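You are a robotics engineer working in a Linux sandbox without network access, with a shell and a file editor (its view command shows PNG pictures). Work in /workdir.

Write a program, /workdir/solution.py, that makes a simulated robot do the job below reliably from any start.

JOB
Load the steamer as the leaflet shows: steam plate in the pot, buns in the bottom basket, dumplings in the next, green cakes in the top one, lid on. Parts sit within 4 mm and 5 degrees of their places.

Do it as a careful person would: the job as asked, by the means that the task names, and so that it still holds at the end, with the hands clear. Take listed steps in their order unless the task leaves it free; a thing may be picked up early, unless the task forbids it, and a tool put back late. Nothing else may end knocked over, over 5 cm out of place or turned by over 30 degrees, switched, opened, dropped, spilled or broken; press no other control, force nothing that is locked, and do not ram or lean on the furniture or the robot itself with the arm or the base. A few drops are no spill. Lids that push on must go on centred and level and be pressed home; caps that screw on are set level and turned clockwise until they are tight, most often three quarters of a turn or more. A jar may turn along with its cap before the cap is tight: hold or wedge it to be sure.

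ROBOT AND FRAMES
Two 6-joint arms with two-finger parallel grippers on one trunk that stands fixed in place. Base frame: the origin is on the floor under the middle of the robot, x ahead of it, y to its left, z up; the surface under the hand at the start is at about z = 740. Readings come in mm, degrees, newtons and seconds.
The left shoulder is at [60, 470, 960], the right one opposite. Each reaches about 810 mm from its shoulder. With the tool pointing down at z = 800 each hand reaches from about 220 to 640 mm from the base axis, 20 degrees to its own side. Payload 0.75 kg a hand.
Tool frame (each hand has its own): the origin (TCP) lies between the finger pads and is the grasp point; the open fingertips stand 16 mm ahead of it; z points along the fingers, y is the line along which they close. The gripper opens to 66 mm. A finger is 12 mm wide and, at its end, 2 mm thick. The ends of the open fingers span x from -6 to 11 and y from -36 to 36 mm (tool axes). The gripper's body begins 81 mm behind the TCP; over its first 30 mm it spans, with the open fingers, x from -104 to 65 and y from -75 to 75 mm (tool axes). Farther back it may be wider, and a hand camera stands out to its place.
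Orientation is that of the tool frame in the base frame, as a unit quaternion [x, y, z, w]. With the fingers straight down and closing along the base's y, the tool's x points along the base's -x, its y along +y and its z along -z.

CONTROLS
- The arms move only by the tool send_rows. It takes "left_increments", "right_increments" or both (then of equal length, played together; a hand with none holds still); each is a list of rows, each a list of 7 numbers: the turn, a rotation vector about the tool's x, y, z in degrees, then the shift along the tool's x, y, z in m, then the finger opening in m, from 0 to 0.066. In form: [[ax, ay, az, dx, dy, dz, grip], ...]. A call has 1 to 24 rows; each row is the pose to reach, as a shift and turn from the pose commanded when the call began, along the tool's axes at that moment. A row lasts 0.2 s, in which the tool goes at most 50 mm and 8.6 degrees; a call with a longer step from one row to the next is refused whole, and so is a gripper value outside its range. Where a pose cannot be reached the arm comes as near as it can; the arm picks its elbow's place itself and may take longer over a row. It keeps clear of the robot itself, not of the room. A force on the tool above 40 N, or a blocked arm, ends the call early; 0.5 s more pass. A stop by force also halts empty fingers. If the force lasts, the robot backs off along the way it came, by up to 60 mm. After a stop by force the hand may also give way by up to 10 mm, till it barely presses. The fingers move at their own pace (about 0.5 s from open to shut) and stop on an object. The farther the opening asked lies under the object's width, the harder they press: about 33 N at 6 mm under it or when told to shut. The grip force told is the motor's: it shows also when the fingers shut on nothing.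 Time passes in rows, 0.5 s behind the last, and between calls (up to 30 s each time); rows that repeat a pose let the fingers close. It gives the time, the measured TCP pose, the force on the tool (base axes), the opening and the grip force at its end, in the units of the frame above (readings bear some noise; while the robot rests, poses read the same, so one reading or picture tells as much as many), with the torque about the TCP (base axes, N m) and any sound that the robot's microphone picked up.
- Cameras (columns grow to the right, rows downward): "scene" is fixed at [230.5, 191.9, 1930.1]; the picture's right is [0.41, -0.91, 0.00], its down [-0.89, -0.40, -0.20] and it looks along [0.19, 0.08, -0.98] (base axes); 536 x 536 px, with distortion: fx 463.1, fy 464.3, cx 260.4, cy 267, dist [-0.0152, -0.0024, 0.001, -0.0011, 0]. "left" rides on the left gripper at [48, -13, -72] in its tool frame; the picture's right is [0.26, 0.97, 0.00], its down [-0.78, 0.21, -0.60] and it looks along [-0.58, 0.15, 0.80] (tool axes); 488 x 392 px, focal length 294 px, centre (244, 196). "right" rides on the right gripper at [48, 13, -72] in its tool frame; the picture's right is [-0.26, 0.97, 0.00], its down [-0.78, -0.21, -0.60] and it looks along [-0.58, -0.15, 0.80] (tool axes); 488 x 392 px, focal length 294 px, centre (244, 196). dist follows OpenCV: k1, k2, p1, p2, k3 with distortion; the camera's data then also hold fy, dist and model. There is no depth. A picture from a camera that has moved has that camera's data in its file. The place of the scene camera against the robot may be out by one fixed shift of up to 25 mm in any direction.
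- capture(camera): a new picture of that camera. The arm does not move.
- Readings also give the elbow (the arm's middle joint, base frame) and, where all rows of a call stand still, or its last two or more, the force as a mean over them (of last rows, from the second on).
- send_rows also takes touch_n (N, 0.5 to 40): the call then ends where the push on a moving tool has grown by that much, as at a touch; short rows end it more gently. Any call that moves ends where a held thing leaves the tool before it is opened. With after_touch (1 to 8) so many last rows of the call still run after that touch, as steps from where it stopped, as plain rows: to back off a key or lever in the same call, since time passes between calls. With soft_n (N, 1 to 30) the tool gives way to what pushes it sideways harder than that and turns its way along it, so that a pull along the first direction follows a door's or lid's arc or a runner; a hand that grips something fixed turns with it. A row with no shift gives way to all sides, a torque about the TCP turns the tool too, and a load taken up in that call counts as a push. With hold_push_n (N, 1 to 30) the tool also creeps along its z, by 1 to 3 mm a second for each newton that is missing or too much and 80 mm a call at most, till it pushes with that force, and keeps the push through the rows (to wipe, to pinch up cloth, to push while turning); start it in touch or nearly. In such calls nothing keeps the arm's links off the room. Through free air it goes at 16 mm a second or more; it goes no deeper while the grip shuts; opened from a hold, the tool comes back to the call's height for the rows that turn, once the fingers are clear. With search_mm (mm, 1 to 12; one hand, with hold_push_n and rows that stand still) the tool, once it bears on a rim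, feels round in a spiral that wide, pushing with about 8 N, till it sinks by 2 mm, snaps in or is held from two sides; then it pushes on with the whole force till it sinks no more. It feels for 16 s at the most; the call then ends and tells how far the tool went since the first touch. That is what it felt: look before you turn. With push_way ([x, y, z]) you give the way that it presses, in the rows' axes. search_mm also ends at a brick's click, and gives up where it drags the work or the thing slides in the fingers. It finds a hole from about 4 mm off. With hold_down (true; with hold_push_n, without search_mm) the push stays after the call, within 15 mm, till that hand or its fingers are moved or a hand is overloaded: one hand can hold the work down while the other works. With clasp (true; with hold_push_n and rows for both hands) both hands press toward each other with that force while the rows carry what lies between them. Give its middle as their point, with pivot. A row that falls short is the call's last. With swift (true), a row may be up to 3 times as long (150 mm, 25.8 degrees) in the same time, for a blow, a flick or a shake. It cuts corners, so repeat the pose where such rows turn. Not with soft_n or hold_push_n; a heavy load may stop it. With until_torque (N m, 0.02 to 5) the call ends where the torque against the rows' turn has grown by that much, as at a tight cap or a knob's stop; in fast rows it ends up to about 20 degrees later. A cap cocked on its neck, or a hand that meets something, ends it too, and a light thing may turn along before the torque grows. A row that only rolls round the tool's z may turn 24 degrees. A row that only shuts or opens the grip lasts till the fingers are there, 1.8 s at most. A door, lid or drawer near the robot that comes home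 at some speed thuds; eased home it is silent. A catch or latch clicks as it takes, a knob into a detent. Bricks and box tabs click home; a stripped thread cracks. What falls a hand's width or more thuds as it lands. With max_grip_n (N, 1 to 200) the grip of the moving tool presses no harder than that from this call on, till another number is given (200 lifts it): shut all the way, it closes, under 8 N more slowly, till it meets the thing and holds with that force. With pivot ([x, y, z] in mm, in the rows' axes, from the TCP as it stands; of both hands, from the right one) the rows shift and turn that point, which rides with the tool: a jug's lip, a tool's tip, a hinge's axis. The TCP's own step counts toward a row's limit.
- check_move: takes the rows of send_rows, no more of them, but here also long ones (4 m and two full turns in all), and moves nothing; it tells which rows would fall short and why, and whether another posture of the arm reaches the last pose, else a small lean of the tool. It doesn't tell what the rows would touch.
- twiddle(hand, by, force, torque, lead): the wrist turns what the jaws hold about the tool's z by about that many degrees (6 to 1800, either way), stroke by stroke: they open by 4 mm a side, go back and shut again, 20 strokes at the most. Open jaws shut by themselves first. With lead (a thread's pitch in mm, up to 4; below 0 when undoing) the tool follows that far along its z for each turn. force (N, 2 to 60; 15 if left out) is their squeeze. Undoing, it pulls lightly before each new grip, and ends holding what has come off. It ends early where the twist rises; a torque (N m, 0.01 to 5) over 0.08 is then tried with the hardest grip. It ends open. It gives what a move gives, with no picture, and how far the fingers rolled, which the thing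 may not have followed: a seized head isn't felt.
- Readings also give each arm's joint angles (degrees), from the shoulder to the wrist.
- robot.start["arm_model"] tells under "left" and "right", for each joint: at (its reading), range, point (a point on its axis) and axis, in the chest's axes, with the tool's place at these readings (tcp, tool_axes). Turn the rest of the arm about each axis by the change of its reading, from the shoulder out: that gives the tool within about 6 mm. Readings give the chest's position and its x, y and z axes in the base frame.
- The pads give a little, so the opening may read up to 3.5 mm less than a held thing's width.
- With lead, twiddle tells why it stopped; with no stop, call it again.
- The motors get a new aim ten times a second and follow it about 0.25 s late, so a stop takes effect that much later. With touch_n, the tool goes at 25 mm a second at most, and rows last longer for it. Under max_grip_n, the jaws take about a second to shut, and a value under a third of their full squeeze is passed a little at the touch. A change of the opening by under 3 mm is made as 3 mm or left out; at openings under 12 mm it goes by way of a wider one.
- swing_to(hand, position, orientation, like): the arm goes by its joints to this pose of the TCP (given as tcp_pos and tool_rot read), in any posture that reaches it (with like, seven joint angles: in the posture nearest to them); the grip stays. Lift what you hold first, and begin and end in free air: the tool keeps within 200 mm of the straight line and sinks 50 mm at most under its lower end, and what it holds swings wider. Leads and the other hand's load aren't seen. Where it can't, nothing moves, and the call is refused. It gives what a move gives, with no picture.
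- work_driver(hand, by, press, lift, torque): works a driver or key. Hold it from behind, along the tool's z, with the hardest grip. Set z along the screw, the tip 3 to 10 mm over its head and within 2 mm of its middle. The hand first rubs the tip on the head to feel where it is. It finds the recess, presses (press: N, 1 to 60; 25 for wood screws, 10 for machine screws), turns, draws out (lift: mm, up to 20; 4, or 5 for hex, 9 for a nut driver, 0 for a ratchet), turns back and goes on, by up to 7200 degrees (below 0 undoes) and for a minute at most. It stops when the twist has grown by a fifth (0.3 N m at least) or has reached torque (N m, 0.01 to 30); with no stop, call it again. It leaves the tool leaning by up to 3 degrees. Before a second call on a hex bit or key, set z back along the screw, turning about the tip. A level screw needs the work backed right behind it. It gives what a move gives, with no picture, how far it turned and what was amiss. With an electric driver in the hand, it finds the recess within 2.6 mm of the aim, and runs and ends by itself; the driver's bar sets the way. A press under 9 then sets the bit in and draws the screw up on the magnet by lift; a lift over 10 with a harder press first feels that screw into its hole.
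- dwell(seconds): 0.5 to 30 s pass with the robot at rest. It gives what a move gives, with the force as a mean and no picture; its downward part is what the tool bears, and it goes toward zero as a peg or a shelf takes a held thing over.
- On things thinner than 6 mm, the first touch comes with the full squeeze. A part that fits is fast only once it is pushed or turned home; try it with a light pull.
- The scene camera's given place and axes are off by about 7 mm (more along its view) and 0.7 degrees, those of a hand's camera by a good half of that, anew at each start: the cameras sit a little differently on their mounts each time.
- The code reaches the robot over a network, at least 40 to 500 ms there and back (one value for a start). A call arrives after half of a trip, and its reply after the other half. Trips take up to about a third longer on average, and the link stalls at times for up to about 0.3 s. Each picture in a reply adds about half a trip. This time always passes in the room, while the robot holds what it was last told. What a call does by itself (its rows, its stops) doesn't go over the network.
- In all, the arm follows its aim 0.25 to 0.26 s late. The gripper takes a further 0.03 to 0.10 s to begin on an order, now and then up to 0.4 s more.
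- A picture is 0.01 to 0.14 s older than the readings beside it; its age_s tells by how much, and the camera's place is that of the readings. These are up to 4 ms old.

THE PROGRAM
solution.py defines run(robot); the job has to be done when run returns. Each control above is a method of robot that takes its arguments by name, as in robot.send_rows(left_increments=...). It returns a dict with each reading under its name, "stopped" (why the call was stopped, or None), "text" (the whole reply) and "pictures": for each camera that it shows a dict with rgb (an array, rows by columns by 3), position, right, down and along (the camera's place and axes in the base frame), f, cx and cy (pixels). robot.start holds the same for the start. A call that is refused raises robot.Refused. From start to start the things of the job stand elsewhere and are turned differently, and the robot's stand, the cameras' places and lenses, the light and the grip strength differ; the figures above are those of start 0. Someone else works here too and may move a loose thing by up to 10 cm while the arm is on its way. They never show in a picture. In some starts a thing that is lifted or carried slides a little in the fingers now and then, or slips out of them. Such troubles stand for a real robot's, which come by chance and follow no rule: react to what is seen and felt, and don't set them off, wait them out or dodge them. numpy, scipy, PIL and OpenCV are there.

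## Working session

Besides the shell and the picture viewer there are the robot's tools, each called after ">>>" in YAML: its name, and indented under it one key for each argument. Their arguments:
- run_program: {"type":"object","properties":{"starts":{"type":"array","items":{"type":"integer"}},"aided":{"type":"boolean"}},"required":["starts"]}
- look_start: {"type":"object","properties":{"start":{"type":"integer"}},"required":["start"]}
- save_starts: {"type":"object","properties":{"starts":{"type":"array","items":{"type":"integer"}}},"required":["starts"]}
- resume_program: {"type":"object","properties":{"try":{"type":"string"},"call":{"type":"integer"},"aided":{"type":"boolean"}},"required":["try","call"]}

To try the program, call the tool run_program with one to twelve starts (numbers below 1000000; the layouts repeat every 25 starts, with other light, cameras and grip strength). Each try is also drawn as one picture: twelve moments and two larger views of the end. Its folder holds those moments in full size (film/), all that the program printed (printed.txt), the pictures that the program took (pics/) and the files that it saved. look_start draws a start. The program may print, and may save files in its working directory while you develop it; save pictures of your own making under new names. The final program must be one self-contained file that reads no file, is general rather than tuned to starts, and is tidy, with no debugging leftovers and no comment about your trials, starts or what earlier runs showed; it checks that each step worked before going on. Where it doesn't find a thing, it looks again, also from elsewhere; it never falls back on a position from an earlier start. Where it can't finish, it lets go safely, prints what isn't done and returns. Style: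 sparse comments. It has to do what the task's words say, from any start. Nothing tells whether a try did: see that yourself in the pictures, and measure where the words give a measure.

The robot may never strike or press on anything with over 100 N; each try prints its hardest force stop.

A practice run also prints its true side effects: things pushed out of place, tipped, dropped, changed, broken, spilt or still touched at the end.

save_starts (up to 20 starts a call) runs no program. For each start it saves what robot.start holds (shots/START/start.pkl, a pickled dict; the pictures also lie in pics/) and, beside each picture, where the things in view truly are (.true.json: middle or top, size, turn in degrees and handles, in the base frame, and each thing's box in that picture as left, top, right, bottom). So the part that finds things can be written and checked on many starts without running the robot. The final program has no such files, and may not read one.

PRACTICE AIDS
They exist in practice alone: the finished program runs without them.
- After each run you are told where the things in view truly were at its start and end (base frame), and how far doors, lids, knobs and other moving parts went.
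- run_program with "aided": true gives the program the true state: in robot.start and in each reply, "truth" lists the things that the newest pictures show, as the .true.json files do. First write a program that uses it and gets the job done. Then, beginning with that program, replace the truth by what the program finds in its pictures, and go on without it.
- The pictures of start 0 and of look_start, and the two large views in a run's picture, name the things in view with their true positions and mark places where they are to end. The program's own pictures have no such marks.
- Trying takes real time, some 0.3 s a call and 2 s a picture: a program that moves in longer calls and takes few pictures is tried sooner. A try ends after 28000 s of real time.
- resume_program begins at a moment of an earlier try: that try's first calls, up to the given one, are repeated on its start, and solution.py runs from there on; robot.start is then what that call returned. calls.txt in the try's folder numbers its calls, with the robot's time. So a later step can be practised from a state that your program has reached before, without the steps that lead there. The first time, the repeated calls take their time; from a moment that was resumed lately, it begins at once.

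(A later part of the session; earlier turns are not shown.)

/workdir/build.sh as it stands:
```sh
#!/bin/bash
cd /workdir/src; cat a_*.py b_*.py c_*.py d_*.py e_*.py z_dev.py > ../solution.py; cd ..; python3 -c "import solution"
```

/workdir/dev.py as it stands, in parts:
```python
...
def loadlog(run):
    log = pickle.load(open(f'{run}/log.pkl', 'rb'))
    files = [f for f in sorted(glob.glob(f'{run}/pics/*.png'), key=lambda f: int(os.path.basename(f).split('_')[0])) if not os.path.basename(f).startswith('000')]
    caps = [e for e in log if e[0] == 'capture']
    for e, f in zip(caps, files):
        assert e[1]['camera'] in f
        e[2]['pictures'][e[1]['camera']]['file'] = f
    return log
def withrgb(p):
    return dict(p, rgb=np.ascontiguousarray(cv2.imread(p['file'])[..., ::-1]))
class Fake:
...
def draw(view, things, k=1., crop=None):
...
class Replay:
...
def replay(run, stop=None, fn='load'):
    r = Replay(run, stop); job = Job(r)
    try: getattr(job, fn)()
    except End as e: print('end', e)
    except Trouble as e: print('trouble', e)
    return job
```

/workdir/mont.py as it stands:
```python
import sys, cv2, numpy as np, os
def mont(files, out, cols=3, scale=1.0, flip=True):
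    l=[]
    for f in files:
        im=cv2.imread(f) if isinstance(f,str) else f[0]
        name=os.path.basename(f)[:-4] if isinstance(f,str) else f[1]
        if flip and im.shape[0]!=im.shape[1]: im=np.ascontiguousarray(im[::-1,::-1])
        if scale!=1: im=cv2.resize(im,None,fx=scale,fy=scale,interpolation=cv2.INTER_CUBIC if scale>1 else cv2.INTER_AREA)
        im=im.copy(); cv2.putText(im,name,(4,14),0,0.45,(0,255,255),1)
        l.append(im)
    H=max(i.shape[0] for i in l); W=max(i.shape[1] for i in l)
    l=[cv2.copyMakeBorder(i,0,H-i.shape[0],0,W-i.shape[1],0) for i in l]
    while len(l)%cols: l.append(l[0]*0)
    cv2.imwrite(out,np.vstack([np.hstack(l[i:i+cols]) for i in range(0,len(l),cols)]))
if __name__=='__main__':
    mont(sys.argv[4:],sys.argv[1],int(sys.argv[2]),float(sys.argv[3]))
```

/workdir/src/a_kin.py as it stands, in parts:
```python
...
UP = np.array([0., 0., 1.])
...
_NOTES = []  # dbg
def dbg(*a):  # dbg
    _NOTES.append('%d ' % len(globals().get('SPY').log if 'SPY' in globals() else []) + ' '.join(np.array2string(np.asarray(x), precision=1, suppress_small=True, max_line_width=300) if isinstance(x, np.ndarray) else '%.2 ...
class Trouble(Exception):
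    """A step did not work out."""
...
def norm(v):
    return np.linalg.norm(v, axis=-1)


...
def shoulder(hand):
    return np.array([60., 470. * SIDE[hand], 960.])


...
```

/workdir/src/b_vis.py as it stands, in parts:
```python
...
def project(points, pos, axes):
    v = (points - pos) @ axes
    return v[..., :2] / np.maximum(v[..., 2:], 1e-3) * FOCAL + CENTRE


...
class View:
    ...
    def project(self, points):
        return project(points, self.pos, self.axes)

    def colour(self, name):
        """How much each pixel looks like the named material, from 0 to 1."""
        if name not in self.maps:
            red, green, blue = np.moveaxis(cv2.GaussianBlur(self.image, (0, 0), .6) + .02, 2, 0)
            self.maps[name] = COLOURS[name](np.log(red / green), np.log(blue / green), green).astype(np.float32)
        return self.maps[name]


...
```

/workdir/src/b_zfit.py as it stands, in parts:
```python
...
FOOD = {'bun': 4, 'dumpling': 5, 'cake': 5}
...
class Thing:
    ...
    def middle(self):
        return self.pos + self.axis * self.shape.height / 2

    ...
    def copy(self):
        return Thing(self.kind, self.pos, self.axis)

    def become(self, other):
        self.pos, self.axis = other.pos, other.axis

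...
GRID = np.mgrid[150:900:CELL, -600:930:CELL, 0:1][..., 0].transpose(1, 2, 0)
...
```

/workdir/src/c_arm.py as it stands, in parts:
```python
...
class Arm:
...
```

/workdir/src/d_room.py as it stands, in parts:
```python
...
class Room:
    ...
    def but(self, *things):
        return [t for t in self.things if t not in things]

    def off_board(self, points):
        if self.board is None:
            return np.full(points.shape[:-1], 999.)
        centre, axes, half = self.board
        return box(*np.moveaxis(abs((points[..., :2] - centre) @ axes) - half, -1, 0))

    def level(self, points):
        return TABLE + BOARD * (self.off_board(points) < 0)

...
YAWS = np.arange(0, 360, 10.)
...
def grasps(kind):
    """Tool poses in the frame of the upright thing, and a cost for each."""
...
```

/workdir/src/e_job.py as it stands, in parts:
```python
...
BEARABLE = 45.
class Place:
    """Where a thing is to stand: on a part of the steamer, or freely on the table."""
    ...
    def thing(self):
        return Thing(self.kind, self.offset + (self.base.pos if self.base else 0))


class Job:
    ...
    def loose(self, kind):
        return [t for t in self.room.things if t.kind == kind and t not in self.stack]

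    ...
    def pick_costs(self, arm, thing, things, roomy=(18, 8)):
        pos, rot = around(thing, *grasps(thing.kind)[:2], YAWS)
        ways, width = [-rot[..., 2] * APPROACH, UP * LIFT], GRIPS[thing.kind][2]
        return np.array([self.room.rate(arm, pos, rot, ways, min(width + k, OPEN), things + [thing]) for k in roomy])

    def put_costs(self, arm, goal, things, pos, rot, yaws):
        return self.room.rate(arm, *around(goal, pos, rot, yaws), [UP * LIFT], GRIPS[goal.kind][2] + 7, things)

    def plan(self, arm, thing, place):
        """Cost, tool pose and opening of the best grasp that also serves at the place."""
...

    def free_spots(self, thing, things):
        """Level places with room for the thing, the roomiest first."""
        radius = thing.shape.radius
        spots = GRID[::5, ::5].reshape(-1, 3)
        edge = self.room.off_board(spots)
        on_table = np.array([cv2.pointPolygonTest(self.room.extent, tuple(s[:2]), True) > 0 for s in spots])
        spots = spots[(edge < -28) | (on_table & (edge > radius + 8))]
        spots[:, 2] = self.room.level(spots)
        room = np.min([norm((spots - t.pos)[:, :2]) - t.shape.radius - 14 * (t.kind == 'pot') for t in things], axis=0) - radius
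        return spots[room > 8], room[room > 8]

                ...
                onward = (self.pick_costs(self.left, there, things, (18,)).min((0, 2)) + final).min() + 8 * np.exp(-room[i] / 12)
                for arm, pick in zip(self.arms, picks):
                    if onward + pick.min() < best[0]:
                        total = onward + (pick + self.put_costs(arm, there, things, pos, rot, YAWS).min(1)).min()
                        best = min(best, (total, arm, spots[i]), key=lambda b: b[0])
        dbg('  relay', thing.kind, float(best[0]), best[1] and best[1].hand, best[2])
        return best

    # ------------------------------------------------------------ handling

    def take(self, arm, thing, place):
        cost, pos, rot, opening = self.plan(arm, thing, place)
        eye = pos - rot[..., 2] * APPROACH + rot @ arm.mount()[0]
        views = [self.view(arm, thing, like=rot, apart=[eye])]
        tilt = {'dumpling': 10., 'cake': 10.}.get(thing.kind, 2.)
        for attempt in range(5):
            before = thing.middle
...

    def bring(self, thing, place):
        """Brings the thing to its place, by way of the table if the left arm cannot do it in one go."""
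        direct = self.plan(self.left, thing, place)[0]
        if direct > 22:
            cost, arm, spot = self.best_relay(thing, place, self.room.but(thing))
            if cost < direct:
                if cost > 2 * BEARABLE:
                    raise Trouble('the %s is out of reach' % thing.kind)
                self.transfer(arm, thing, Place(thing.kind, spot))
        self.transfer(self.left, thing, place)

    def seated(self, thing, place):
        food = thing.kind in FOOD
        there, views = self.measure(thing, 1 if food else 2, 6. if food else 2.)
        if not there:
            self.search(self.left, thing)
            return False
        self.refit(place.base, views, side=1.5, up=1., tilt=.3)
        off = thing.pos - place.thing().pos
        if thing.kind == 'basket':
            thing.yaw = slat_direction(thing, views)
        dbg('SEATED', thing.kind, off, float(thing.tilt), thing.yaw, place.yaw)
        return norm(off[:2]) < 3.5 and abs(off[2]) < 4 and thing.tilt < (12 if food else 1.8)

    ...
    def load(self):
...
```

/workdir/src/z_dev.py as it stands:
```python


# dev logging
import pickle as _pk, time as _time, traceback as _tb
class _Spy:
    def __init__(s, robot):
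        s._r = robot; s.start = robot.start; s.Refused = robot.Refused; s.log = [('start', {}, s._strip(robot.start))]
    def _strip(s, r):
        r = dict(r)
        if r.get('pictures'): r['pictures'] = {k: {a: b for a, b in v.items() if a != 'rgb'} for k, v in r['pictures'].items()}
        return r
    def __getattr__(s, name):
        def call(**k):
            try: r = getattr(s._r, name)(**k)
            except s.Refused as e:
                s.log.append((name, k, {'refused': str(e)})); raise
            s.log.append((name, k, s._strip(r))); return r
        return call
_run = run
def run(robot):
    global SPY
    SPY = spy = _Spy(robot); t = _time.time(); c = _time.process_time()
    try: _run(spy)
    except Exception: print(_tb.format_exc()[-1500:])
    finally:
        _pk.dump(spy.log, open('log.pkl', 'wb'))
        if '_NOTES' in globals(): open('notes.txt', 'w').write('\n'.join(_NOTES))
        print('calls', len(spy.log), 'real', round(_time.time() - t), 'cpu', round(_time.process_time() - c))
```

View /workdir/runs/010_start0/pics/000_scene.png

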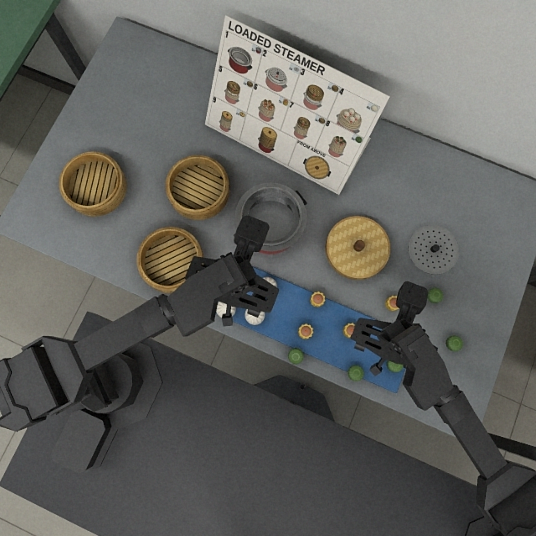

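```bash
cd /workdir && head -c 1500 tmp/layouts.txt; ls shots | head -30; ls shots/0; python3 -c "
import json,glob
d=json.load(open(glob.glob('shots/0/*scene*.true.json')[0] if glob.glob('shots/0/*scene*.true.json') else glob.glob('shots/0/pics/*scene*.true.json')[0])); print(type(d), len(d)); print(d if isinstance(d,dict) else d[:2])" | head -c 1500
```

```text
0 cam [ 230.5  191.9 1930.1] 463.1 L [316.6, 274.3, 1088.5] R [352.6, -27.0, 980.9] [0.1, -0.1, 960.1]
    pot {(200, 177, 97)} 565,300,788/y-30
    plate {(134, 134, 22)} 681,-119,751
    basket {(165, 165, 52)} 581,515,766 479,775,766 375,495,766
    bun {(50, 48, 33)} 319,315,764 412,321,764 334,242,764 412,242,764
    dumpling {(36, 36, 33)} 501,-67,756 432,113,764 346,110,764 378,-213,756 393,8,764
    cake {(39, 38, 21)} 283,108,755/t16 303,-42,758
1 cam [ 192.6 -181.2 1847. ] 546.5 L [385.2, 162.1, 982.6] R [380.9, -172.0, 983.1] [0.1, 0.1, 960.2]
    pot {(200, 177, 97)} 515,200,788/y-30
    plate {(134, 134, 22)} 567,-215,751
    basket {(165, 165, 52)} 553,427,766 412,643,766 325,395,766
    bun {(50, 48, 33)} 233,223,761/t16 362,221,764 261,121,764 362,142,764
    dumpling {(36, 36, 33)} 456,-273,756 362,71,764 230,49,756 287,1,764 299,-136,764
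    cake {(39, 38, 21)} 362,-71,758 237,-134,755/t19
2 cam [  78.6  701.9 2263.7] 628.0 L [341.4, 241.9, 1083.7] R [345.6, -73.5, 982.3] [-0.0, -0.1, 960.2]
    pot {(200, 177, 97)} 565,300,788/y-30
    plate {(134, 134, 22)} 599,-88,751
    basket {(165, 165, 52)} 619,540,766 591,777,766 384,501,766
    bun {(50, 48, 33)} 328,328,764 406,326,764 327,249,764 405,247,764
    dumpling {(36, 36, 33)} 344,-10,764 403,176,764 477,-37,756 333,-266,756
    cake {(39, 38, 21)} 352,-74,758 420,-114,758 462,-201,750
3 cam [ 229.   902.5 1560.4] 524.6 L [339.4, 102.8, 1018.4] R [323.3, -144.8, 1039.1] [-0.0, -0.1, 960.0]
    pot {(200,0
1
10
11
12
13
14
15
16
17
18
19
2
20
21
22
23
24
3
4
5
6
7
8
9
pics
start.pkl
<class 'dict'> 2
{'time_s': 0.0, 'things': [{'name': 'steamer pot', 'centre': [565.0, 300.0, 788.0], 'size': [200.0, 177.0, 97.0], 'yaw': -30.0, 'tilt': 0, 'foot_top_z': [740.0, 837.0], 'box': [234, 182, 307, 254]}, {'name': 'steam plate', 'centre': [681.0, -119.0, 751.0], 'size': [134.0, 134.0, 22.0], 'yaw': 92.0, 'tilt': 0, 'foot_top_z': [740.0, 762.0], 'box': [408, 225, 459, 275]}, {'name': 'bamboo steamer basket', 'centre': [581.0, 515.0, 766.0], 'size': [165.0, 165.0, 52.0], 'yaw': -94.0, 'tilt': 0, 'foot_top_z': [740.0, 792.0], 'box': [166, 155, 230, 220]}, {'name': 'frozen white bun', 'centre': [319.0, 315.0, 764.0], 'size': [50.0, 48.0, 33.0], 'yaw': -166.0, 'tilt': 0, 'foot_top_z': [748.0, 781.0], 'box': [216, 302, 236, 318]}, {'name': 'frozen white bun', 'centre': [412.0, 321.0, 764.0], 'size': [50.0, 48.0, 33.0], 'yaw': -53.0, 'tilt': 0, 'foot_top_z': [748.0, 781.0]}, {'name': 'frozen white bun', 'centre': [334.0, 242.0, 764.0], 'size': [50.0, 48.0, 33.0], 'yaw': -16.0, 'tilt': 0, 'foot_top_z': [748.0, 781.0], 'box': [245, 309, 265, 325]}, {'name': 'frozen white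 bun', 'centre': [412.0, 242.0, 764.0], 'size': [50.0, 48.0, 33.0], 'yaw': 21.0, 'tilt': 0, 'foot_top_z': [748.0, 781.0], 'box': [263, 277, 277, 287]}, {'name': 'bamboo steamer basket', 'centre': [479.0, 775.0, 766.0], 'size': [165.0, 165.0, 52.0], 'yaw': -164.0, 'tilt': 0, 'foot_top_z': [740.0, 792.0], 'box': [59, 151, 127, 217]}, {'name': 'frozen yellow dumpling', 'centre': [501.0, -67.0, 756.0], 'size': [
```

```bash
cd /workdir && python3 - <<'EOF'
import re
s = open('src/e_job.py').read()
a = s.index('    def free_spots('); b = s.index('    # ------------------------------------------------------------ handling')
s = s[:a] + '''    def level_spots(self, radius):
        spots = GRID[::4, ::4].reshape(-1, 3)
        edge = self.room.off_board(spots)
        on_table = np.array([cv2.pointPolygonTest(self.room.extent, tuple(s[:2]), True) > 0 for s in spots])
        spots = spots[(edge < -28) | (on_table & (edge > radius + 8))]
        return spots + np.outer(self.room.level(spots), UP)

    def best_relay(self, thing, place, things):
        """Cost, arm, spot and food in the way for bringing the thing to where the left arm can take it on."""
        pos, rot, cost = grasps(thing.kind)
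        final = self.put_costs(self.left, place.thing(), things, pos, rot, YAWS).min(1) + cost
        spots = self.level_spots(thing.shape.radius)
        gaps = np.array([norm((spots - t.pos)[:, :2]) - t.shape.radius - 14 * (t.kind == 'pot')
                         for t in things]) - thing.shape.radius
        movable = [thing.kind not in FOOD and t.kind in FOOD and t in self.room.but(*self.stack) for t in things]
        cleared = (gaps < 10) & np.array(movable)[:, None]
        room = np.where(cleared, 99, gaps).min(0)
        crowding = np.where(room > 8, 8 * np.exp(-abs(room) / 12) + 6 * cleared.sum(0), np.inf)
        best = np.inf, None, None, []
        for arm in self.arms:
            pick, tried = self.pick_costs(arm, thing, things).min((0, 2)) + cost, []
            far = np.array([norm((spots - shoulder(hand))[:, :2]) for hand in ('left', arm.hand)])
            for i in np.argsort(crowding + (np.maximum(far - 560, 0) ** 2).sum(0) / 2500):
                if len(tried) < 10 and pick.min() + crowding[i] < best[0] and all(norm(spots[i] - s) > 25 for s in tried):
                    tried.append(spots[i])
                    there, rest = Thing(thing.kind, spots[i]), list(itertools.compress(things, ~cleared[:, i]))
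                    total = ((pick + self.put_costs(arm, there, rest, pos, rot, YAWS).min(1)).min() + crowding[i]
                             + (self.pick_costs(self.left, there, rest, (18,)).min((0, 2)) + final).min())
                    if total < best[0]:
                        best = total, arm, spots[i], list(itertools.compress(things, cleared[:, i]))
        dbg('  relay', thing.kind, float(best[0]), best[1] and best[1].hand, best[2], [t.kind for t in best[3]])
        return best

''' + s[b:]
a = s.index('    def bring('); b = s.index('    def seated(')
s = s[:a] + '''    def relay(self, thing, place, to_beat=np.inf, reserved=()):
        """Sets the thing down where the left arm gets at it well, if that is better than the given cost."""
        cost, arm, spot, in_way = self.best_relay(thing, place, self.room.but(thing) + list(reserved))
        if min(cost, to_beat) > 3 * BEARABLE:
            raise Trouble('the %s is out of reach' % thing.kind)
        if cost < to_beat:
            for food in in_way:
                self.relay(food, Place(food.kind, UP * 140, self.stack[0]), reserved=[Thing(thing.kind, spot)])
            self.transfer(arm, thing, Place(thing.kind, spot))

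    def bring(self, thing, place):
        direct = self.plan(self.left, thing, place)[0]
        if direct > 22:
            self.relay(thing, place, direct)
        self.transfer(self.left, thing, place)

''' + s[b:]
open('src/e_job.py', 'w').write(s)
EOF
cat > tmp/t1.py <<'EOF'
import sys; sys.path.insert(0,'/workdir')
from dev import *
import dev
for r in sys.argv[1:]:
    job = replay(r, 75)
    plate = job.loose('plate')[0]; pot = job.stack[0]
    def transfer(arm, thing, place):
        print('   ', arm.hand, thing.kind, thing.pos, place.thing().pos, job.plan(arm, thing, place)[0]); thing.become(place.thing())
    job.transfer = transfer
    t = time.time(); n = len(dev._NOTES)
    job.bring(plate, Place('plate', UP*74, pot)); print(time.time() - t); print('\n'.join(dev._NOTES[n:]))
EOF
python3 tmp/t1.py runs/010_start0 runs/010_start1 runs/010_start4
```

```text
end 75 send_rows
    left dumpling [389.19  12.81 748.77] [426. 636. 740.] 0.7088644205157778
    right plate [ 679.23 -112.07  740.55] [402.  12. 748.] 14.330469602918443
    left plate [402.  12. 748.] [558.4  306.07 815.8 ] 6.7504024896912656
10.301464080810547
0   plan left plate grasp 0 yaw 0.00 cost inf inf
0   relay plate 28.11 right [402.  12. 748.] ['dumpling']
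0   relay dumpling 2.95 left [426. 636. 740.] []
0   plan left dumpling grasp 2 yaw 300.00 cost 0.55 0.71
0   plan right plate grasp 9 yaw 20.00 cost 12.63 14.33
0   plan left plate grasp 2 yaw 310.00 cost 4.41 6.75
end 75 send_rows
    left dumpling [291.24   4.18 746.82] [426. 504. 740.] 0.8596636329596075
    right cake [367.36 -66.49 747.67] [438.  48. 740.] 3.543128476707725
    right plate [ 573.84 -208.49  739.86] [318. -24. 748.] 4.789428774774627
    left plate [318. -24. 748.] [516.5  206.25 815.81] 6.753834498240635
20.590615034103394
0   plan left plate grasp 0 yaw 0.00 cost inf inf
0   relay plate 24.60 right [318. -24. 748.] ['dumpling', 'cake']
0   relay dumpling 4.35 left [426. 504. 740.] []
0   plan left dumpling grasp 2 yaw 300.00 cost 0.68 0.86
0   relay cake 10.43 right [438.  48. 740.] []
0   plan right cake grasp 5 yaw 90.00 cost 2.18 3.54
0   plan right plate grasp 2 yaw 30.00 cost 4.43 4.79
0   plan left plate grasp 2 yaw 300.00 cost 4.41 6.75
end 75 send_rows
    left dumpling [415.31  67.75 747.71] [498. 540. 740.] 0.7834950677628822
    left dumpling [414.88  -3.67 747.86] [498. 336. 740.] 1.123580483968842
    right plate [ 637.19 -267.51  740.34] [414.  36. 748.] 6.8985876036716345
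    left plate [414.  36. 748.] [568.73 196.97 814.06] 7.701686309372641
19.201863050460815
0   plan left plate grasp 0 yaw 0.00 cost inf inf
0   relay plate 29.72 right [414.  36. 748.] ['dumpling', 'dumpling']
0   relay dumpling 3.95 left [498. 540. 740.] []
0   plan left dumpling grasp 2 yaw 300.00 cost 0.61 0.78
0   relay dumpling 5.43 left [498. 336. 740.] []
0   plan left dumpling grasp 3 yaw 300.00 cost 0.79 1.12
0   plan right plate grasp 4 yaw 10.00 cost 6.36 6.90
0   plan left plate grasp 2 yaw 310.00 cost 4.40 7.70
```

```bash
cd /workdir && ./build.sh
```

```text
(no output)
```

>>> run_program:
  starts: [0,1,4]
  aided: true

```text
start 0: the program ran to its end; ended at 1529 s after 623 calls; force stops 0; side effects: none; picture: runs/011_start0/film.png
truly, at the start (base frame, mm): steamer pot middle [565.0, 300.0, 788.0], turned -30.0 degrees; steam plate middle [681.0, -119.0, 751.0], turned 92.0 degrees; bamboo steamer basket middle [581.0, 515.0, 766.0], turned -94.0 degrees; frozen white bun middle [319.0, 315.0, 764.0], turned -166.0 degrees; frozen white bun middle [412.0, 321.0, 764.0], turned -53.0 degrees; frozen white bun middle [334.0, 242.0, 764.0], turned -16.0 degrees; frozen white bun middle [412.0, 242.0, 764.0], turned 21.0 degrees; bamboo steamer basket middle [479.0, 775.0, 766.0], turned -164.0 degrees; frozen yellow dumpling middle [501.0, -67.0, 756.0], turned -134.0 degrees; frozen yellow dumpling middle [432.0, 113.0, 764.0], turned -155.0 degrees; frozen yellow dumpling middle [346.0, 110.0, 764.0], turned 79.0 degrees; frozen yellow dumpling middle [378.0, -213.0, 756.0], turned -37.0 degrees; frozen yellow dumpling middle [393.0, 8.0, 764.0], turned -125.0 degrees; bamboo steamer basket middle [375.0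, 495.0, 766.0], turned -40.0 degrees; frozen green rice cake middle [283.0, 108.0, 755.0], turned -98.0 degrees; frozen green rice cake middle [303.0, -42.0, 758.0], turned -26.0 degrees
truly, at the end (base frame, mm): steamer pot middle [565.0, 300.0, 788.0], turned -30.0 degrees; bamboo steamer basket middle [563.0, 300.0, 946.0], turned -29.0 degrees; frozen white bun middle [319.0, 315.0, 764.0], turned -166.0 degrees; frozen white bun middle [412.0, 321.0, 764.0], turned -53.0 degrees; frozen white bun middle [334.0, 242.0, 764.0], turned -16.0 degrees; frozen white bun middle [412.0, 242.0, 764.0], turned 21.0 degrees; bamboo steamer basket middle [564.0, 301.0, 901.0], turned 146.0 degrees; bamboo steamer basket middle [564.0, 301.0, 856.0], turned -29.0 degrees; bamboo steamer lid middle [562.0, 302.0, 988.0], turned -64.0 degrees
not done: bun
not done: bun
not done: bun
not done: bun
calls 624 real 1440 cpu 171

start 1: the program ran to its end; ended at 1241 s after 586 calls; force stops 0; side effects: none; picture: runs/011_start1/film.png
truly, at the start (base frame, mm): steamer pot middle [515.0, 200.0, 788.0], turned -30.0 degrees; steam plate middle [567.0, -215.0, 751.0], turned 94.0 degrees; bamboo steamer basket middle [553.0, 427.0, 766.0], turned -89.0 degrees; frozen white bun middle [233.0, 223.0, 761.0], turned -155.0 degrees; frozen white bun middle [362.0, 221.0, 764.0], turned -53.0 degrees; frozen white bun middle [261.0, 121.0, 764.0], turned 85.0 degrees; frozen white bun middle [362.0, 142.0, 764.0], turned 21.0 degrees; bamboo steamer basket middle [412.0, 643.0, 766.0], turned -86.0 degrees; frozen yellow dumpling middle [456.0, -273.0, 756.0], turned 10.0 degrees; frozen yellow dumpling middle [362.0, 71.0, 764.0], turned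 -53.0 degrees; frozen yellow dumpling middle [230.0, 49.0, 756.0], turned 113.0 degrees; frozen yellow dumpling middle [287.0, 1.0, 764.0], turned -175.0 degrees; frozen yellow dumpling middle [299.0, -136.0, 764.0], turned 118.0 degrees; bamboo steamer basket middle [325.0, 395.0, 766.0], turned -40.0 degrees; frozen green rice cake middle [362.0, -71.0, 758.0], turned -90.0 degrees; frozen green rice cake middle [237.0, -134.0, 755.0], turned -13.0 degrees
truly, at the end (base frame, mm): steamer pot middle [515.0, 200.0, 788.0], turned -30.0 degrees; bamboo steamer basket middle [511.0, 199.0, 946.0], turned -27.0 degrees; frozen white bun middle [232.0, 222.0, 761.0], turned -157.0 degrees; frozen white bun middle [361.0, 219.0, 764.0], turned -53.0 degrees; frozen white bun middle [259.0, 119.0, 764.0], turned 85.0 degrees; frozen white bun middle [360.0, 140.0, 764.0], turned 21.0 degrees; bamboo steamer basket middle [513.0, 199.0, 901.0], turned 154.0 degrees; bamboo steamer basket middle [514.0, 198.0, 856.0], turned -29.0 degrees; bamboo steamer lid middle [511.0, 197.0, 988.0], turned -87.0 degrees
not done: bun
not done: bun
not done: bun
not done: bun
calls 587 real 1283 cpu 177

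start 4: the program ran to its end; ended at 2168 s after 985 calls; force stops 1, the hardest at 44 N; side effects: none; picture: runs/011_start4/film.png
truly, at the start (base frame, mm): steamer pot middle [565.0, 200.0, 788.0], turned -30.0 degrees; steam plate middle [635.0, -263.0, 751.0], turned -104.0 degrees; bamboo steamer basket middle [595.0, 433.0, 766.0], turned -87.0 degrees; frozen white bun middle [334.0, 221.0, 764.0], turned -90.0 degrees; frozen white bun middle [412.0, 221.0, 764.0], turned -53.0 degrees; frozen white bun middle [334.0, 142.0, 764.0], turned -16.0 degrees; frozen white bun middle [412.0, 142.0, 764.0], turned 21.0 degrees; bamboo steamer basket middle [575.0, 667.0, 766.0], turned -128.0 degrees; frozen yellow dumpling middle [318.0, 76.0, 764.0], turned -20.0 degrees; frozen yellow dumpling middle [412.0, 71.0, 764.0], turned -53.0 degrees; frozen yellow dumpling middle [349.0, -33.0, 764.0], turned 110.0 degrees; frozen yellow dumpling middle [412.0, 0.0, 764.0], turned 21.0 degrees; frozen yellow dumpling middle [344.0, -105.0, 764.0], turned -160.0 degrees; bamboo steamer basket middle [375.0, 395.0, 766.0], turned -40.0 degrees; frozen green rice cake middle [421.0, -80.0, 758.0], turned 74.0 degrees; frozen green rice cake middle [342.0, -183.0, 758.0], turned -40.0 degrees
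truly, at the end (base frame, mm): steamer pot middle [568.0, 201.0, 788.0], turned -29.0 degrees; bamboo steamer basket middle [567.0, 197.0, 901.0], turned -33.0 degrees; bamboo steamer basket middle [567.0, 196.0, 946.0], turned 147.0 degrees; bamboo steamer basket middle [568.0, 199.0, 856.0], turned -27.0 degrees; bamboo steamer lid middle [566.0, 196.0, 988.0], turned -30.0 degrees
not done: bun
not done: bun
not done: bun
calls 986 real 2011 cpu 217
```

```bash
cd /workdir && grep -v '   follow\|   route\| thing ' runs/011_start0/notes.txt | sed -n 5,125p | cut -c1-170
```

```text
68 board (array([368.61578369, 103.33918762]), array([[ 0.99995465, -0.00952338],
       [ 0.00952338,  0.99995465]]), array([ 75.81091309, 255.51704407])) leaflet (array([-0.86514004,  0.07758287,  0.4954933 ]), np.float64(-237.1147600763468), np.floa
75   refit pot [558.8 306.1 790.1] [-0.1  0.2  0.5] tilt 0.21 match 0.81 745
75 pot [558.6 306.2 741.6] -30.00
75   plan left plate grasp 0 yaw 0.00 cost inf inf
75   relay plate 28.07 right [402.  12. 748.] ['dumpling']
75   relay dumpling 2.99 left [462. 624. 740.] []
75 TRANSFER left dumpling [389.4  12.6 748.6] [462. 624. 740.]
75   plan left dumpling grasp 2 yaw 300.00 cost 0.57 0.73
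78   refit dumpling [389.8  12.7 764.4] [0.2 0.1 0.6] tilt 0.48 match 0.70 68
78   refit dumpling [341.9 114.2 763.9] [0. 0. 0.] tilt 0.50 match 0.00 0
78   refit dumpling [427.9 118.  763.8] [0. 0. 0.] tilt 0.19 match 0.00 0
78   refit cake [298.4 -40.2 759.5] [-1.6 -1.2  0.7] tilt 0.74 match 0.88 49
78   plan left dumpling grasp 2 yaw 310.00 cost 0.53 0.70
80   refit dumpling [389.4  12.7 764.1] [-0.5 -0.  -0.3] tilt 1.02 match 0.66 68
80   refit dumpling [389.5  12.6 764. ] [ 0.2 -0.1 -0.1] tilt 0.52 match 0.68 136
84 grasped dumpling 34.10 [-0.3  0.9 -2.5]
85   put 0.89 [462.5 624.2 760.1] 30.00
88   load [ 0.  -0.6 -2.9] axis [0.5 0.1 0. ] match 0.62 42 34.10
88   put 2.34 [462.2 624.8 757.2] 29.86
91 TRANSFER right plate [ 679.4 -112.   740.7] [402.  12. 748.]
91   plan right plate grasp 9 yaw 20.00 cost 12.59 14.29
94   refit plate [ 679.  -111.7  751.8] [-0.4  0.3  0.1] tilt 0.22 match 0.85 127
94   refit cake [ 562.4 -154.3  752.2] [0. 0. 0.] tilt 3.47 match 0.00 0
94   plan right plate grasp 9 yaw 20.00 cost 12.67 14.36
96   refit plate [ 679.2 -112.3  751.2] [ 0.2 -0.6 -0.6] tilt 0.59 match 0.80 105
96   refit plate [ 679.  -112.1  751.5] [-0.2  0.1  0.3] tilt 0.33 match 0.76 231
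100 grasped plate 16.90 [ 0.9 -0.7  0.2]
102   load [-0.1  0.2 -0.2] axis [ 1.  -0.4 -0.9] match 0.55 52 16.90
102   put 1.80 [404.1  10.3 769.8] 134.95
105   load [ 4.9  0.1 -0.6] axis [ 3.7 -0.9 -2.9] match 0.41 54 16.90
105   put 1.28 [400.3  13.9 772.4] 135.29
109   load [ 0.4  0.3 -0.5] axis [-0.2  0.4  0.1] match 0.37 54 16.90
109   put 1.28 [400.1  14.6 772.2] 135.10
112 TRANSFER left plate [402.  12. 748.] [558.6 306.2 815.6]
112   plan left plate grasp 2 yaw 310.00 cost 4.41 6.74
117   refit plate [403.3  19.9 760.4] [1.3 7.9 1.4] tilt 0.27 match 0.80 107
117   refit dumpling [341.9 114.2 763.9] [0. 0. 0.] tilt 0.50 match 0.00 0
117   refit dumpling [427.9 118.  763.8] [0. 0. 0.] tilt 0.19 match 0.00 0
117   refit dumpling [499.  -63.4 754.1] [-0.  -1.4  0.3] tilt 0.25 match 0.81 28
117   refit cake [278.  112.4 757.4] [0. 0. 0.] tilt 14.58 match 0.00 0
117   refit cake [ 357.5 -120.7  759.8] [-1.1 -1.2  0.5] tilt 0.53 match 0.93 88
117   refit cake [298.4 -40.2 759.5] [0. 0. 0.] tilt 0.74 match 0.00 0
117   plan left plate grasp 2 yaw 310.00 cost 4.28 6.61
119   refit plate [403.4  20.  760.2] [ 0.   0.1 -0.2] tilt 0.61 match 0.83 91
119   refit plate [403.3  20.  760.5] [-0.   0.   0.3] tilt 0.36 match 0.80 198
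123 grasped plate 16.90 [ 0.7 -1.4  0.1]
125   load [ 0.5  0.9 -0. ] axis [-0.1  0.2 -0. ] match 0.69 48 17.20
125   put 6.81 [559.  305.2 834.9] -5.33
127   load [ 0.7 -0.9  0.2] axis [-0.   0.1  0. ] match 0.67 48 16.90
127   base [1.2 0.5 0.3] 0.21 60
127   put 6.45 [559.7 306.  835. ] -5.33
131   load [ 0.   0.  -0.2] axis [0.5 0.1 0. ] match 0.69 48 16.90
131   put 7.05 [559.8 306.  834.8] -5.56
138   refit plate [558.9 302.7 826.1] [ 0.3 -3.5 -0.5] tilt 0.11 match 0.89 225
138   refit pot [559.  306.3 790.3] [0.3 0.2 0.2] tilt 0.11 match 0.74 415
138 SEATED plate [-0.1 -3.5 -0.7] 0.11 None None
138   plan left basket grasp 6 yaw 340.00 cost 1.73 1.81
138 TRANSFER left basket [367.1 499.1 741.1] [559.  306.2 831.8]
138   plan left basket grasp 6 yaw 340.00 cost 1.73 1.81
140   refit basket [366.9 499.3 767.5] [-0.3 -0.   0.4] tilt 0.35 match 0.91 177
140   refit bun [405.5 326.  765.4] [0. 0. 0.] tilt 1.77 match 0.00 0
140   refit bun [312.8 319.  766.2] [0. 0. 0.] tilt 0.11 match 0.00 0
140   refit dumpling [462.  624.  755.2] [0. 0. 0.] tilt 0.00 match 0.00 0
140   plan left basket grasp 6 yaw 340.00 cost 1.73 1.81
142   refit basket [367.9 498.9 767.3] [ 1.  -0.4 -0.2] tilt 1.72 match 0.93 64
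142   refit basket [367.  499.3 767.8] [-0.9  0.4  0.5] tilt 0.73 match 0.88 240
146 grasped basket 10.80 [-0.4 -0.1 -0.5]
148   load [-1.6 -0.5 -0.7] axis [0.6 1.3 0. ] match 0.79 17 10.80
148   put 0.07 [573.1 381.5 870.5] -8.91
150   load [ 0.4 -0.5 -0.1] axis [-0.1  0.4  0. ] match 0.85 17 10.80
150   base [0. 0. 0.] 0.00 0
150   put 0.07 [573.5 381.9 871. ] -8.91
154   load [ 0.   0.2 -0.2] axis [-0.2 -0.1 -0. ] match 0.84 17 10.80
154   put 0.07 [573.4 381.8 870.7] -8.91
161   refit basket [557.8 307.1 857.6] [-1.2  0.8 -0.2] tilt 0.48 match 0.85 363
161   refit pot [559.2 306.2 790.2] [ 0.2 -0.1 -0.1] tilt 0.12 match 0.90 19
161 SEATED basket [-1.   0.8 -0.2] 0.48 -29.425966 -30.00
161   plan left bun grasp 7 yaw 90.00 cost 3.75 9.42
161 TRANSFER left bun [312.8 319.  749.7] [597.6 317.6 843.6]
161   plan left bun grasp 7 yaw 90.00 cost 3.75 9.42
163   refit bun [312.7 318.6 766.2] [-0.1 -0.4  0. ] tilt 0.15 match 0.82 48
163   refit bun [406.9 326.7 765.4] [ 1.3  0.7 -0.1] tilt 1.77 match 0.75 21
163   refit bun [406.  246.3 766.1] [0. 0. 0.] tilt 2.62 match 0.00 0
163   refit bun [328.4 246.2 766.1] [0. 0. 0.] tilt 1.77 match 0.00 0
163   plan left bun grasp 7 yaw 90.00 cost 3.76 9.43
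165   refit bun [312.7 317.9 765.8] [ 0.  -0.6 -0.4] tilt 0.31 match 0.33 48
165 search bun [312.6 318.6 749.7]
167 found [312.6 319.4 748.6]
167 TROUBLE the bun had been moved
167   plan left bun grasp 7 yaw 100.00 cost 4.22 9.89
167 TRANSFER left bun [312.6 319.4 748.6] [597.6 317.6 843.6]
167   plan left bun grasp 7 yaw 100.00 cost 4.22 9.89
169   refit bun [312.7 318.4 765.8] [-0.3 -0.5  0.7] tilt 2.50 match 0.81 48
169   refit bun [407.  326.5 765.1] [ 0.1 -0.2 -0.2] tilt 1.86 match 0.76 19
169   refit bun [406.  246.3 766.1] [0. 0. 0.] tilt 2.62 match 0.00 0
169   refit bun [328.4 246.2 766.1] [0. 0. 0.] tilt 1.77 match 0.00 0
169   plan left bun grasp 7 yaw 100.00 cost 4.03 9.70
171   refit bun [312.5 318.5 765.3] [-0.2  0.1 -0.5] tilt 2.52 match 0.22 48
171 search bun [312.2 318.9 749.3]
173 found [313.4 320.1 748. ]
173 TROUBLE the bun had been moved
173   plan left bun grasp 7 yaw 100.00 cost 4.09 9.76
173 TRANSFER left bun [313.4 320.1 748. ] [597.6 317.6 843.6]
173   plan left bun grasp 7 yaw 100.00 cost 4.09 9.76
175   refit bun [312.3 318.3 765.3] [-0.9 -0.3  0.9] tilt 5.19 match 0.80 48
175   refit bun [404.8 325.2 765.2] [-2.  -1.5 -0.1] tilt 1.59 match 0.76 21
175   refit bun [406.  246.3 766.1] [0. 0. 0.] tilt 2.62 match 0.00 0
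175   refit bun [328.4 246.2 766.1] [0. 0. 0.] tilt 1.77 match 0.00 0
175   plan left bun grasp 7 yaw 100.00 cost 3.93 9.60
177   refit bun [312.3 317.9 765.5] [-0.  -0.4  0.2] tilt 5.04 match 0.27 48
177 search bun [312.5 319.8 748.9]
179 found [312.6 319.2 748.5]
179 TROUBLE the bun had been moved
179   plan left bun grasp 7 yaw 100.00 cost 4.13 9.85
179 TRANSFER left bun [312.6 319.2 748.5] [568.6 267.4 843.6]
179   plan left bun grasp 7 yaw 100.00 cost 4.13 9.85
181   refit bun [312.5 318.5 765.8] [-0.4 -0.2  0.8] tilt 1.93 match 0.79 48
181   refit bun [406.8 326.5 765. ] [ 2.   1.2 -0.2] tilt 1.53 match 0.67 21
181   refit bun [406.  246.3 766.1] [0. 0. 0.] tilt 2.62 match 0.00 0
181   refit bun [328.4 246.2 766.1] [0. 0. 0.] tilt 1.77 match 0.00 0
```

View /workdir/runs/011_start4/film.png

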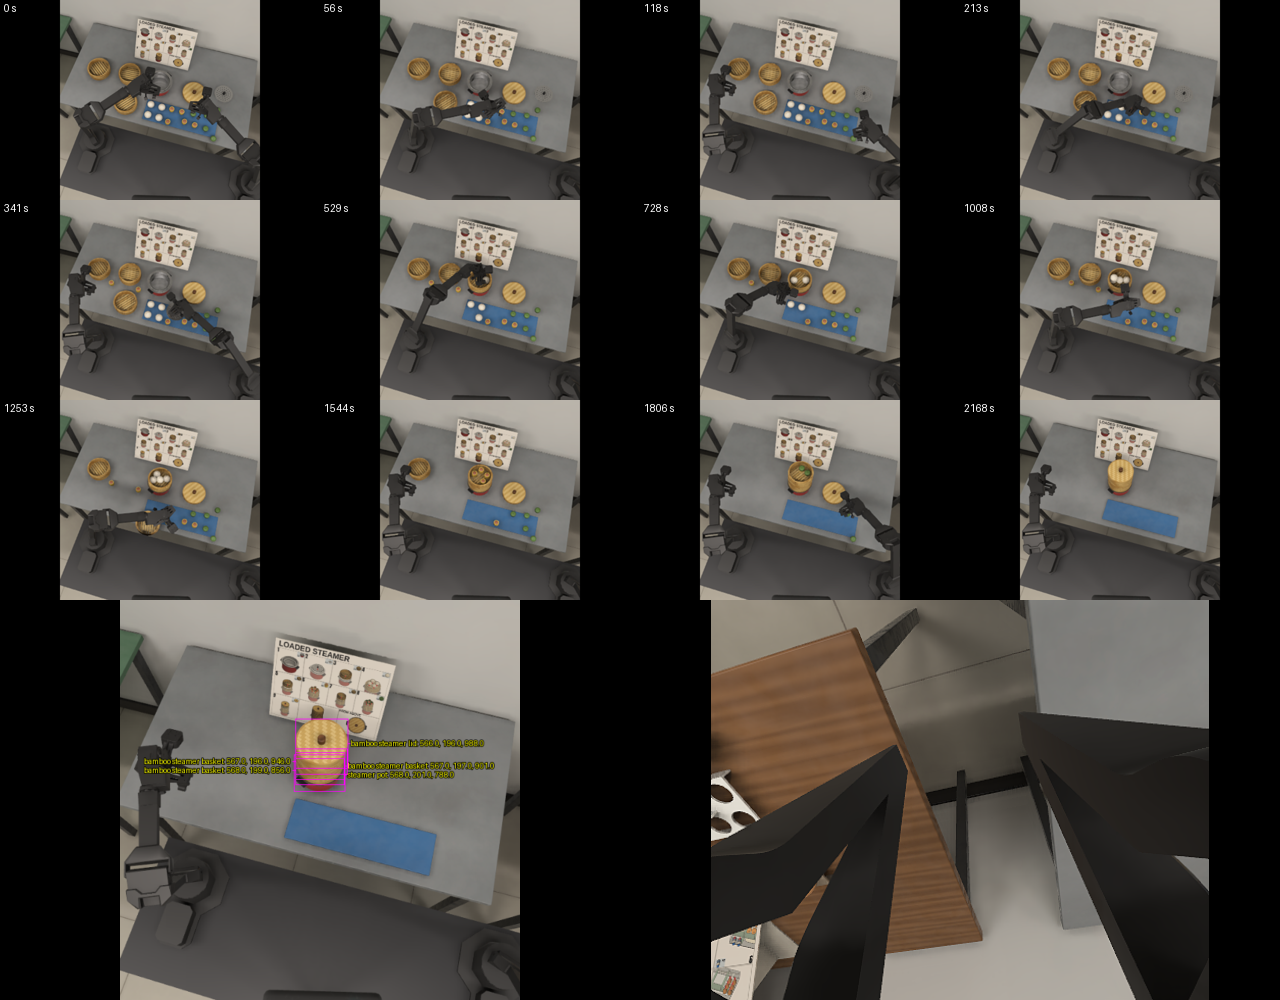

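```bash
cd /workdir && cat >> dev.py <<'EOF'
def spy_fits(run, stop=None):
    """Replays a run; returns job and list of (call index, guess, views, others, kwargs, result)."""
    global fit
    r = Replay(run, stop); job = Job(r); fits = []; real = fit
    def spy(thing, views, others=(), **k):
        out = real(thing, views, others, **k); fits.append((r.i, thing.copy(), list(views), [o.copy() for o in others], k, out)); return out
    fit = spy
    try: job.load()
    except (End, Trouble) as e: print('end', e)
    fit = real
    return job, fits
EOF
cat > tmp/t2.py <<'EOF'
import sys; sys.path.insert(0,'/workdir')
from dev import *
job, fits = spy_fits('runs/011_start0', 166)
i, g, views, others, k, out = [f for f in fits if f[0]==165][0]
v = views[0]; print(job.left.grey, out.match)
a = draw(v, [out], 1.3); b = cv2.resize((v.colour('bun')*255).astype(np.uint8), None, fx=1.3, fy=1.3)[::-1, ::-1]
cv2.imwrite('tmp/a.png', np.hstack([a, cv2.cvtColor(b, cv2.COLOR_GRAY2BGR)]))
c = v.project(out.middle[None])[0].astype(int)
for d in range(-70,71,10): print(d, v.image[c[1]+d, c[0]], v.image[c[1], c[0]+d])
EOF
python3 tmp/t2.py
```

```text
end 166 capture
[94. 94. 94.] 0.32503776662553036
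-70 [0.15 0.25 0.38] [0.56 0.88 1.23]
-60 [0.63 0.63 0.61] [0.55 0.85 1.18]
-50 [0.82 0.8  0.75] [1.07 0.99 0.89]
-40 [0.97 0.94 0.87] [1.53 1.46 1.32]
-30 [0.98 0.93 0.86] [1.5  1.44 1.31]
-20 [1.18 1.13 1.02] [1.53 1.46 1.33]
-10 [1.37 1.31 1.2 ] [1.57 1.51 1.4 ]
0 [1.45 1.39 1.27] [1.45 1.39 1.27]
10 [1.69 1.62 1.51] [1.64 1.58 1.48]
20 [1.92 1.86 1.74] [1.39 1.33 1.22]
30 [1.97 1.9  1.77] [1.78 1.72 1.6 ]
40 [1.93 1.87 1.78] [1.5  1.44 1.34]
50 [1.13 1.16 1.18] [1.56 1.51 1.4 ]
60 [1.14 1.16 1.18] [1.19 1.22 1.23]
70 [1.17 1.19 1.21] [1.19 1.21 1.23]
```

View /workdir/tmp/a.png

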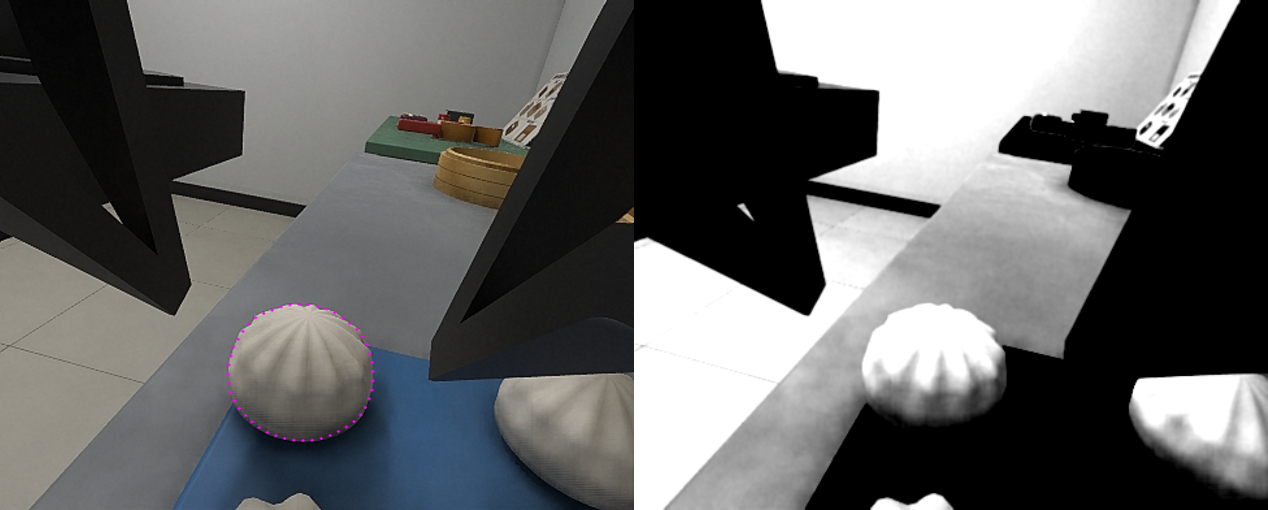

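```bash
cd /workdir && cat > src/z_dev.py <<'EOF'


# dev logging
import pickle as _pk, time as _time, traceback as _tb, sys as _sys
_FITS, _JOB = [], []
class _Spy:
    def __init__(s, robot):
        s._r = robot; s.start = robot.start; s.Refused = robot.Refused; s.log = [('start', {}, s._strip(robot.start))]
    def _strip(s, r):
        r = dict(r)
        if r.get('pictures'): r['pictures'] = {k: {a: b for a, b in v.items() if a != 'rgb'} for k, v in r['pictures'].items()}
        return r
    def __getattr__(s, name):
        def call(**k):
            try: r = getattr(s._r, name)(**k)
            except s.Refused as e:
                s.log.append((name, k, {'refused': str(e)})); raise
            s.log.append((name, k, s._strip(r))); return r
        return call
_look, _fit, _init = Arm.look, fit, Job.__init__
def _spy_look(arm):
    v = _look(arm); v.index = len(SPY.log) - 1; return v
def _spy_init(job, robot):
    _init(job, robot); _JOB.append(job)
def fit(thing, views, others=(), **k):
    out = _fit(thing, views, others, **k); t = lambda o: (o.kind, o.pos.copy(), o.axis.copy())
    _FITS.append(dict(call=len(SPY.log), by=_sys._getframe(1).f_code.co_name + '<' + _sys._getframe(2).f_code.co_name, guess=t(thing), views=[(v.index, v.arm.hand, v.width) for v in views], others=[t(o) for o in others], k=k, out=t(out), match=out.match, points=out.points))
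    return out
Arm.look, Job.__init__ = _spy_look, _spy_init
_run = run
def run(robot, where='.'):
    global SPY
    SPY = spy = _Spy(robot); t = _time.time(); c = _time.process_time()
    try: _run(spy)
    except Exception: print(_tb.format_exc()[-1500:])
    finally:
        if where == '.':
            _pk.dump(spy.log, open('log.pkl', 'wb'))
            open('notes.txt', 'w').write('\n'.join(_NOTES))
        _pk.dump(dict(fits=_FITS, arms={a.hand: (a.cal, a.shift, a.grey) for a in _JOB[0].arms}), open(where + '/fits.pkl', 'wb'))
        print('calls', len(spy.log), 'real', round(_time.time() - t), 'cpu', round(_time.process_time() - c))
EOF
./build.sh
cat > refits.py <<'EOF'
import sys; sys.path.insert(0,'/workdir')
import dev, solution
try: solution.run(dev.Replay(sys.argv[1]), sys.argv[1])
except dev.End as e: print('end', e)
EOF
cat >> dev.py <<'EOF'
class Run:
    def __init__(s, run):
        s.name = run; s.log = loadlog(run); d = pickle.load(open(run + '/fits.pkl', 'rb')); s.fits = d['fits']; s.arms = {}
        for h, (cal, shift, grey) in d['arms'].items():
            a = s.arms[h] = Arm(Fake(s.log), h); a.cal, a.shift, a.grey = cal, shift, grey
        s.first = next(i for i, e in enumerate(s.log) if e[0] == 'capture' and e[1]['camera'] == 'right')
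    def view(s, index, hand=None, width=None):
        hand = s.log[index][1]['camera']; a = s.arms[hand]
        a.width = width or next(e[2][hand + '_gripper_width'] for e in s.log[index::-1] if hand + '_gripper_width' in e[2])
        v = View(a, withrgb(s.log[index][2]['pictures'][hand])); v.index = index; return v
    def case(s, f):
        return Thing(*f['guess']), [s.view(*v) for v in f['views']], [Thing(*o) for o in f['others']], f['k'], Thing(*f['out'])
EOF
(OMP_NUM_THREADS=1 python3 refits.py runs/011_start4 > tmp/r4.txt 2>&1 &) ; OMP_NUM_THREADS=1 python3 refits.py runs/011_start0; cat tmp/r4.txt
```

```text
not done: bun
not done: bun
not done: bun
not done: bun
calls 624 real 148 cpu 147
```

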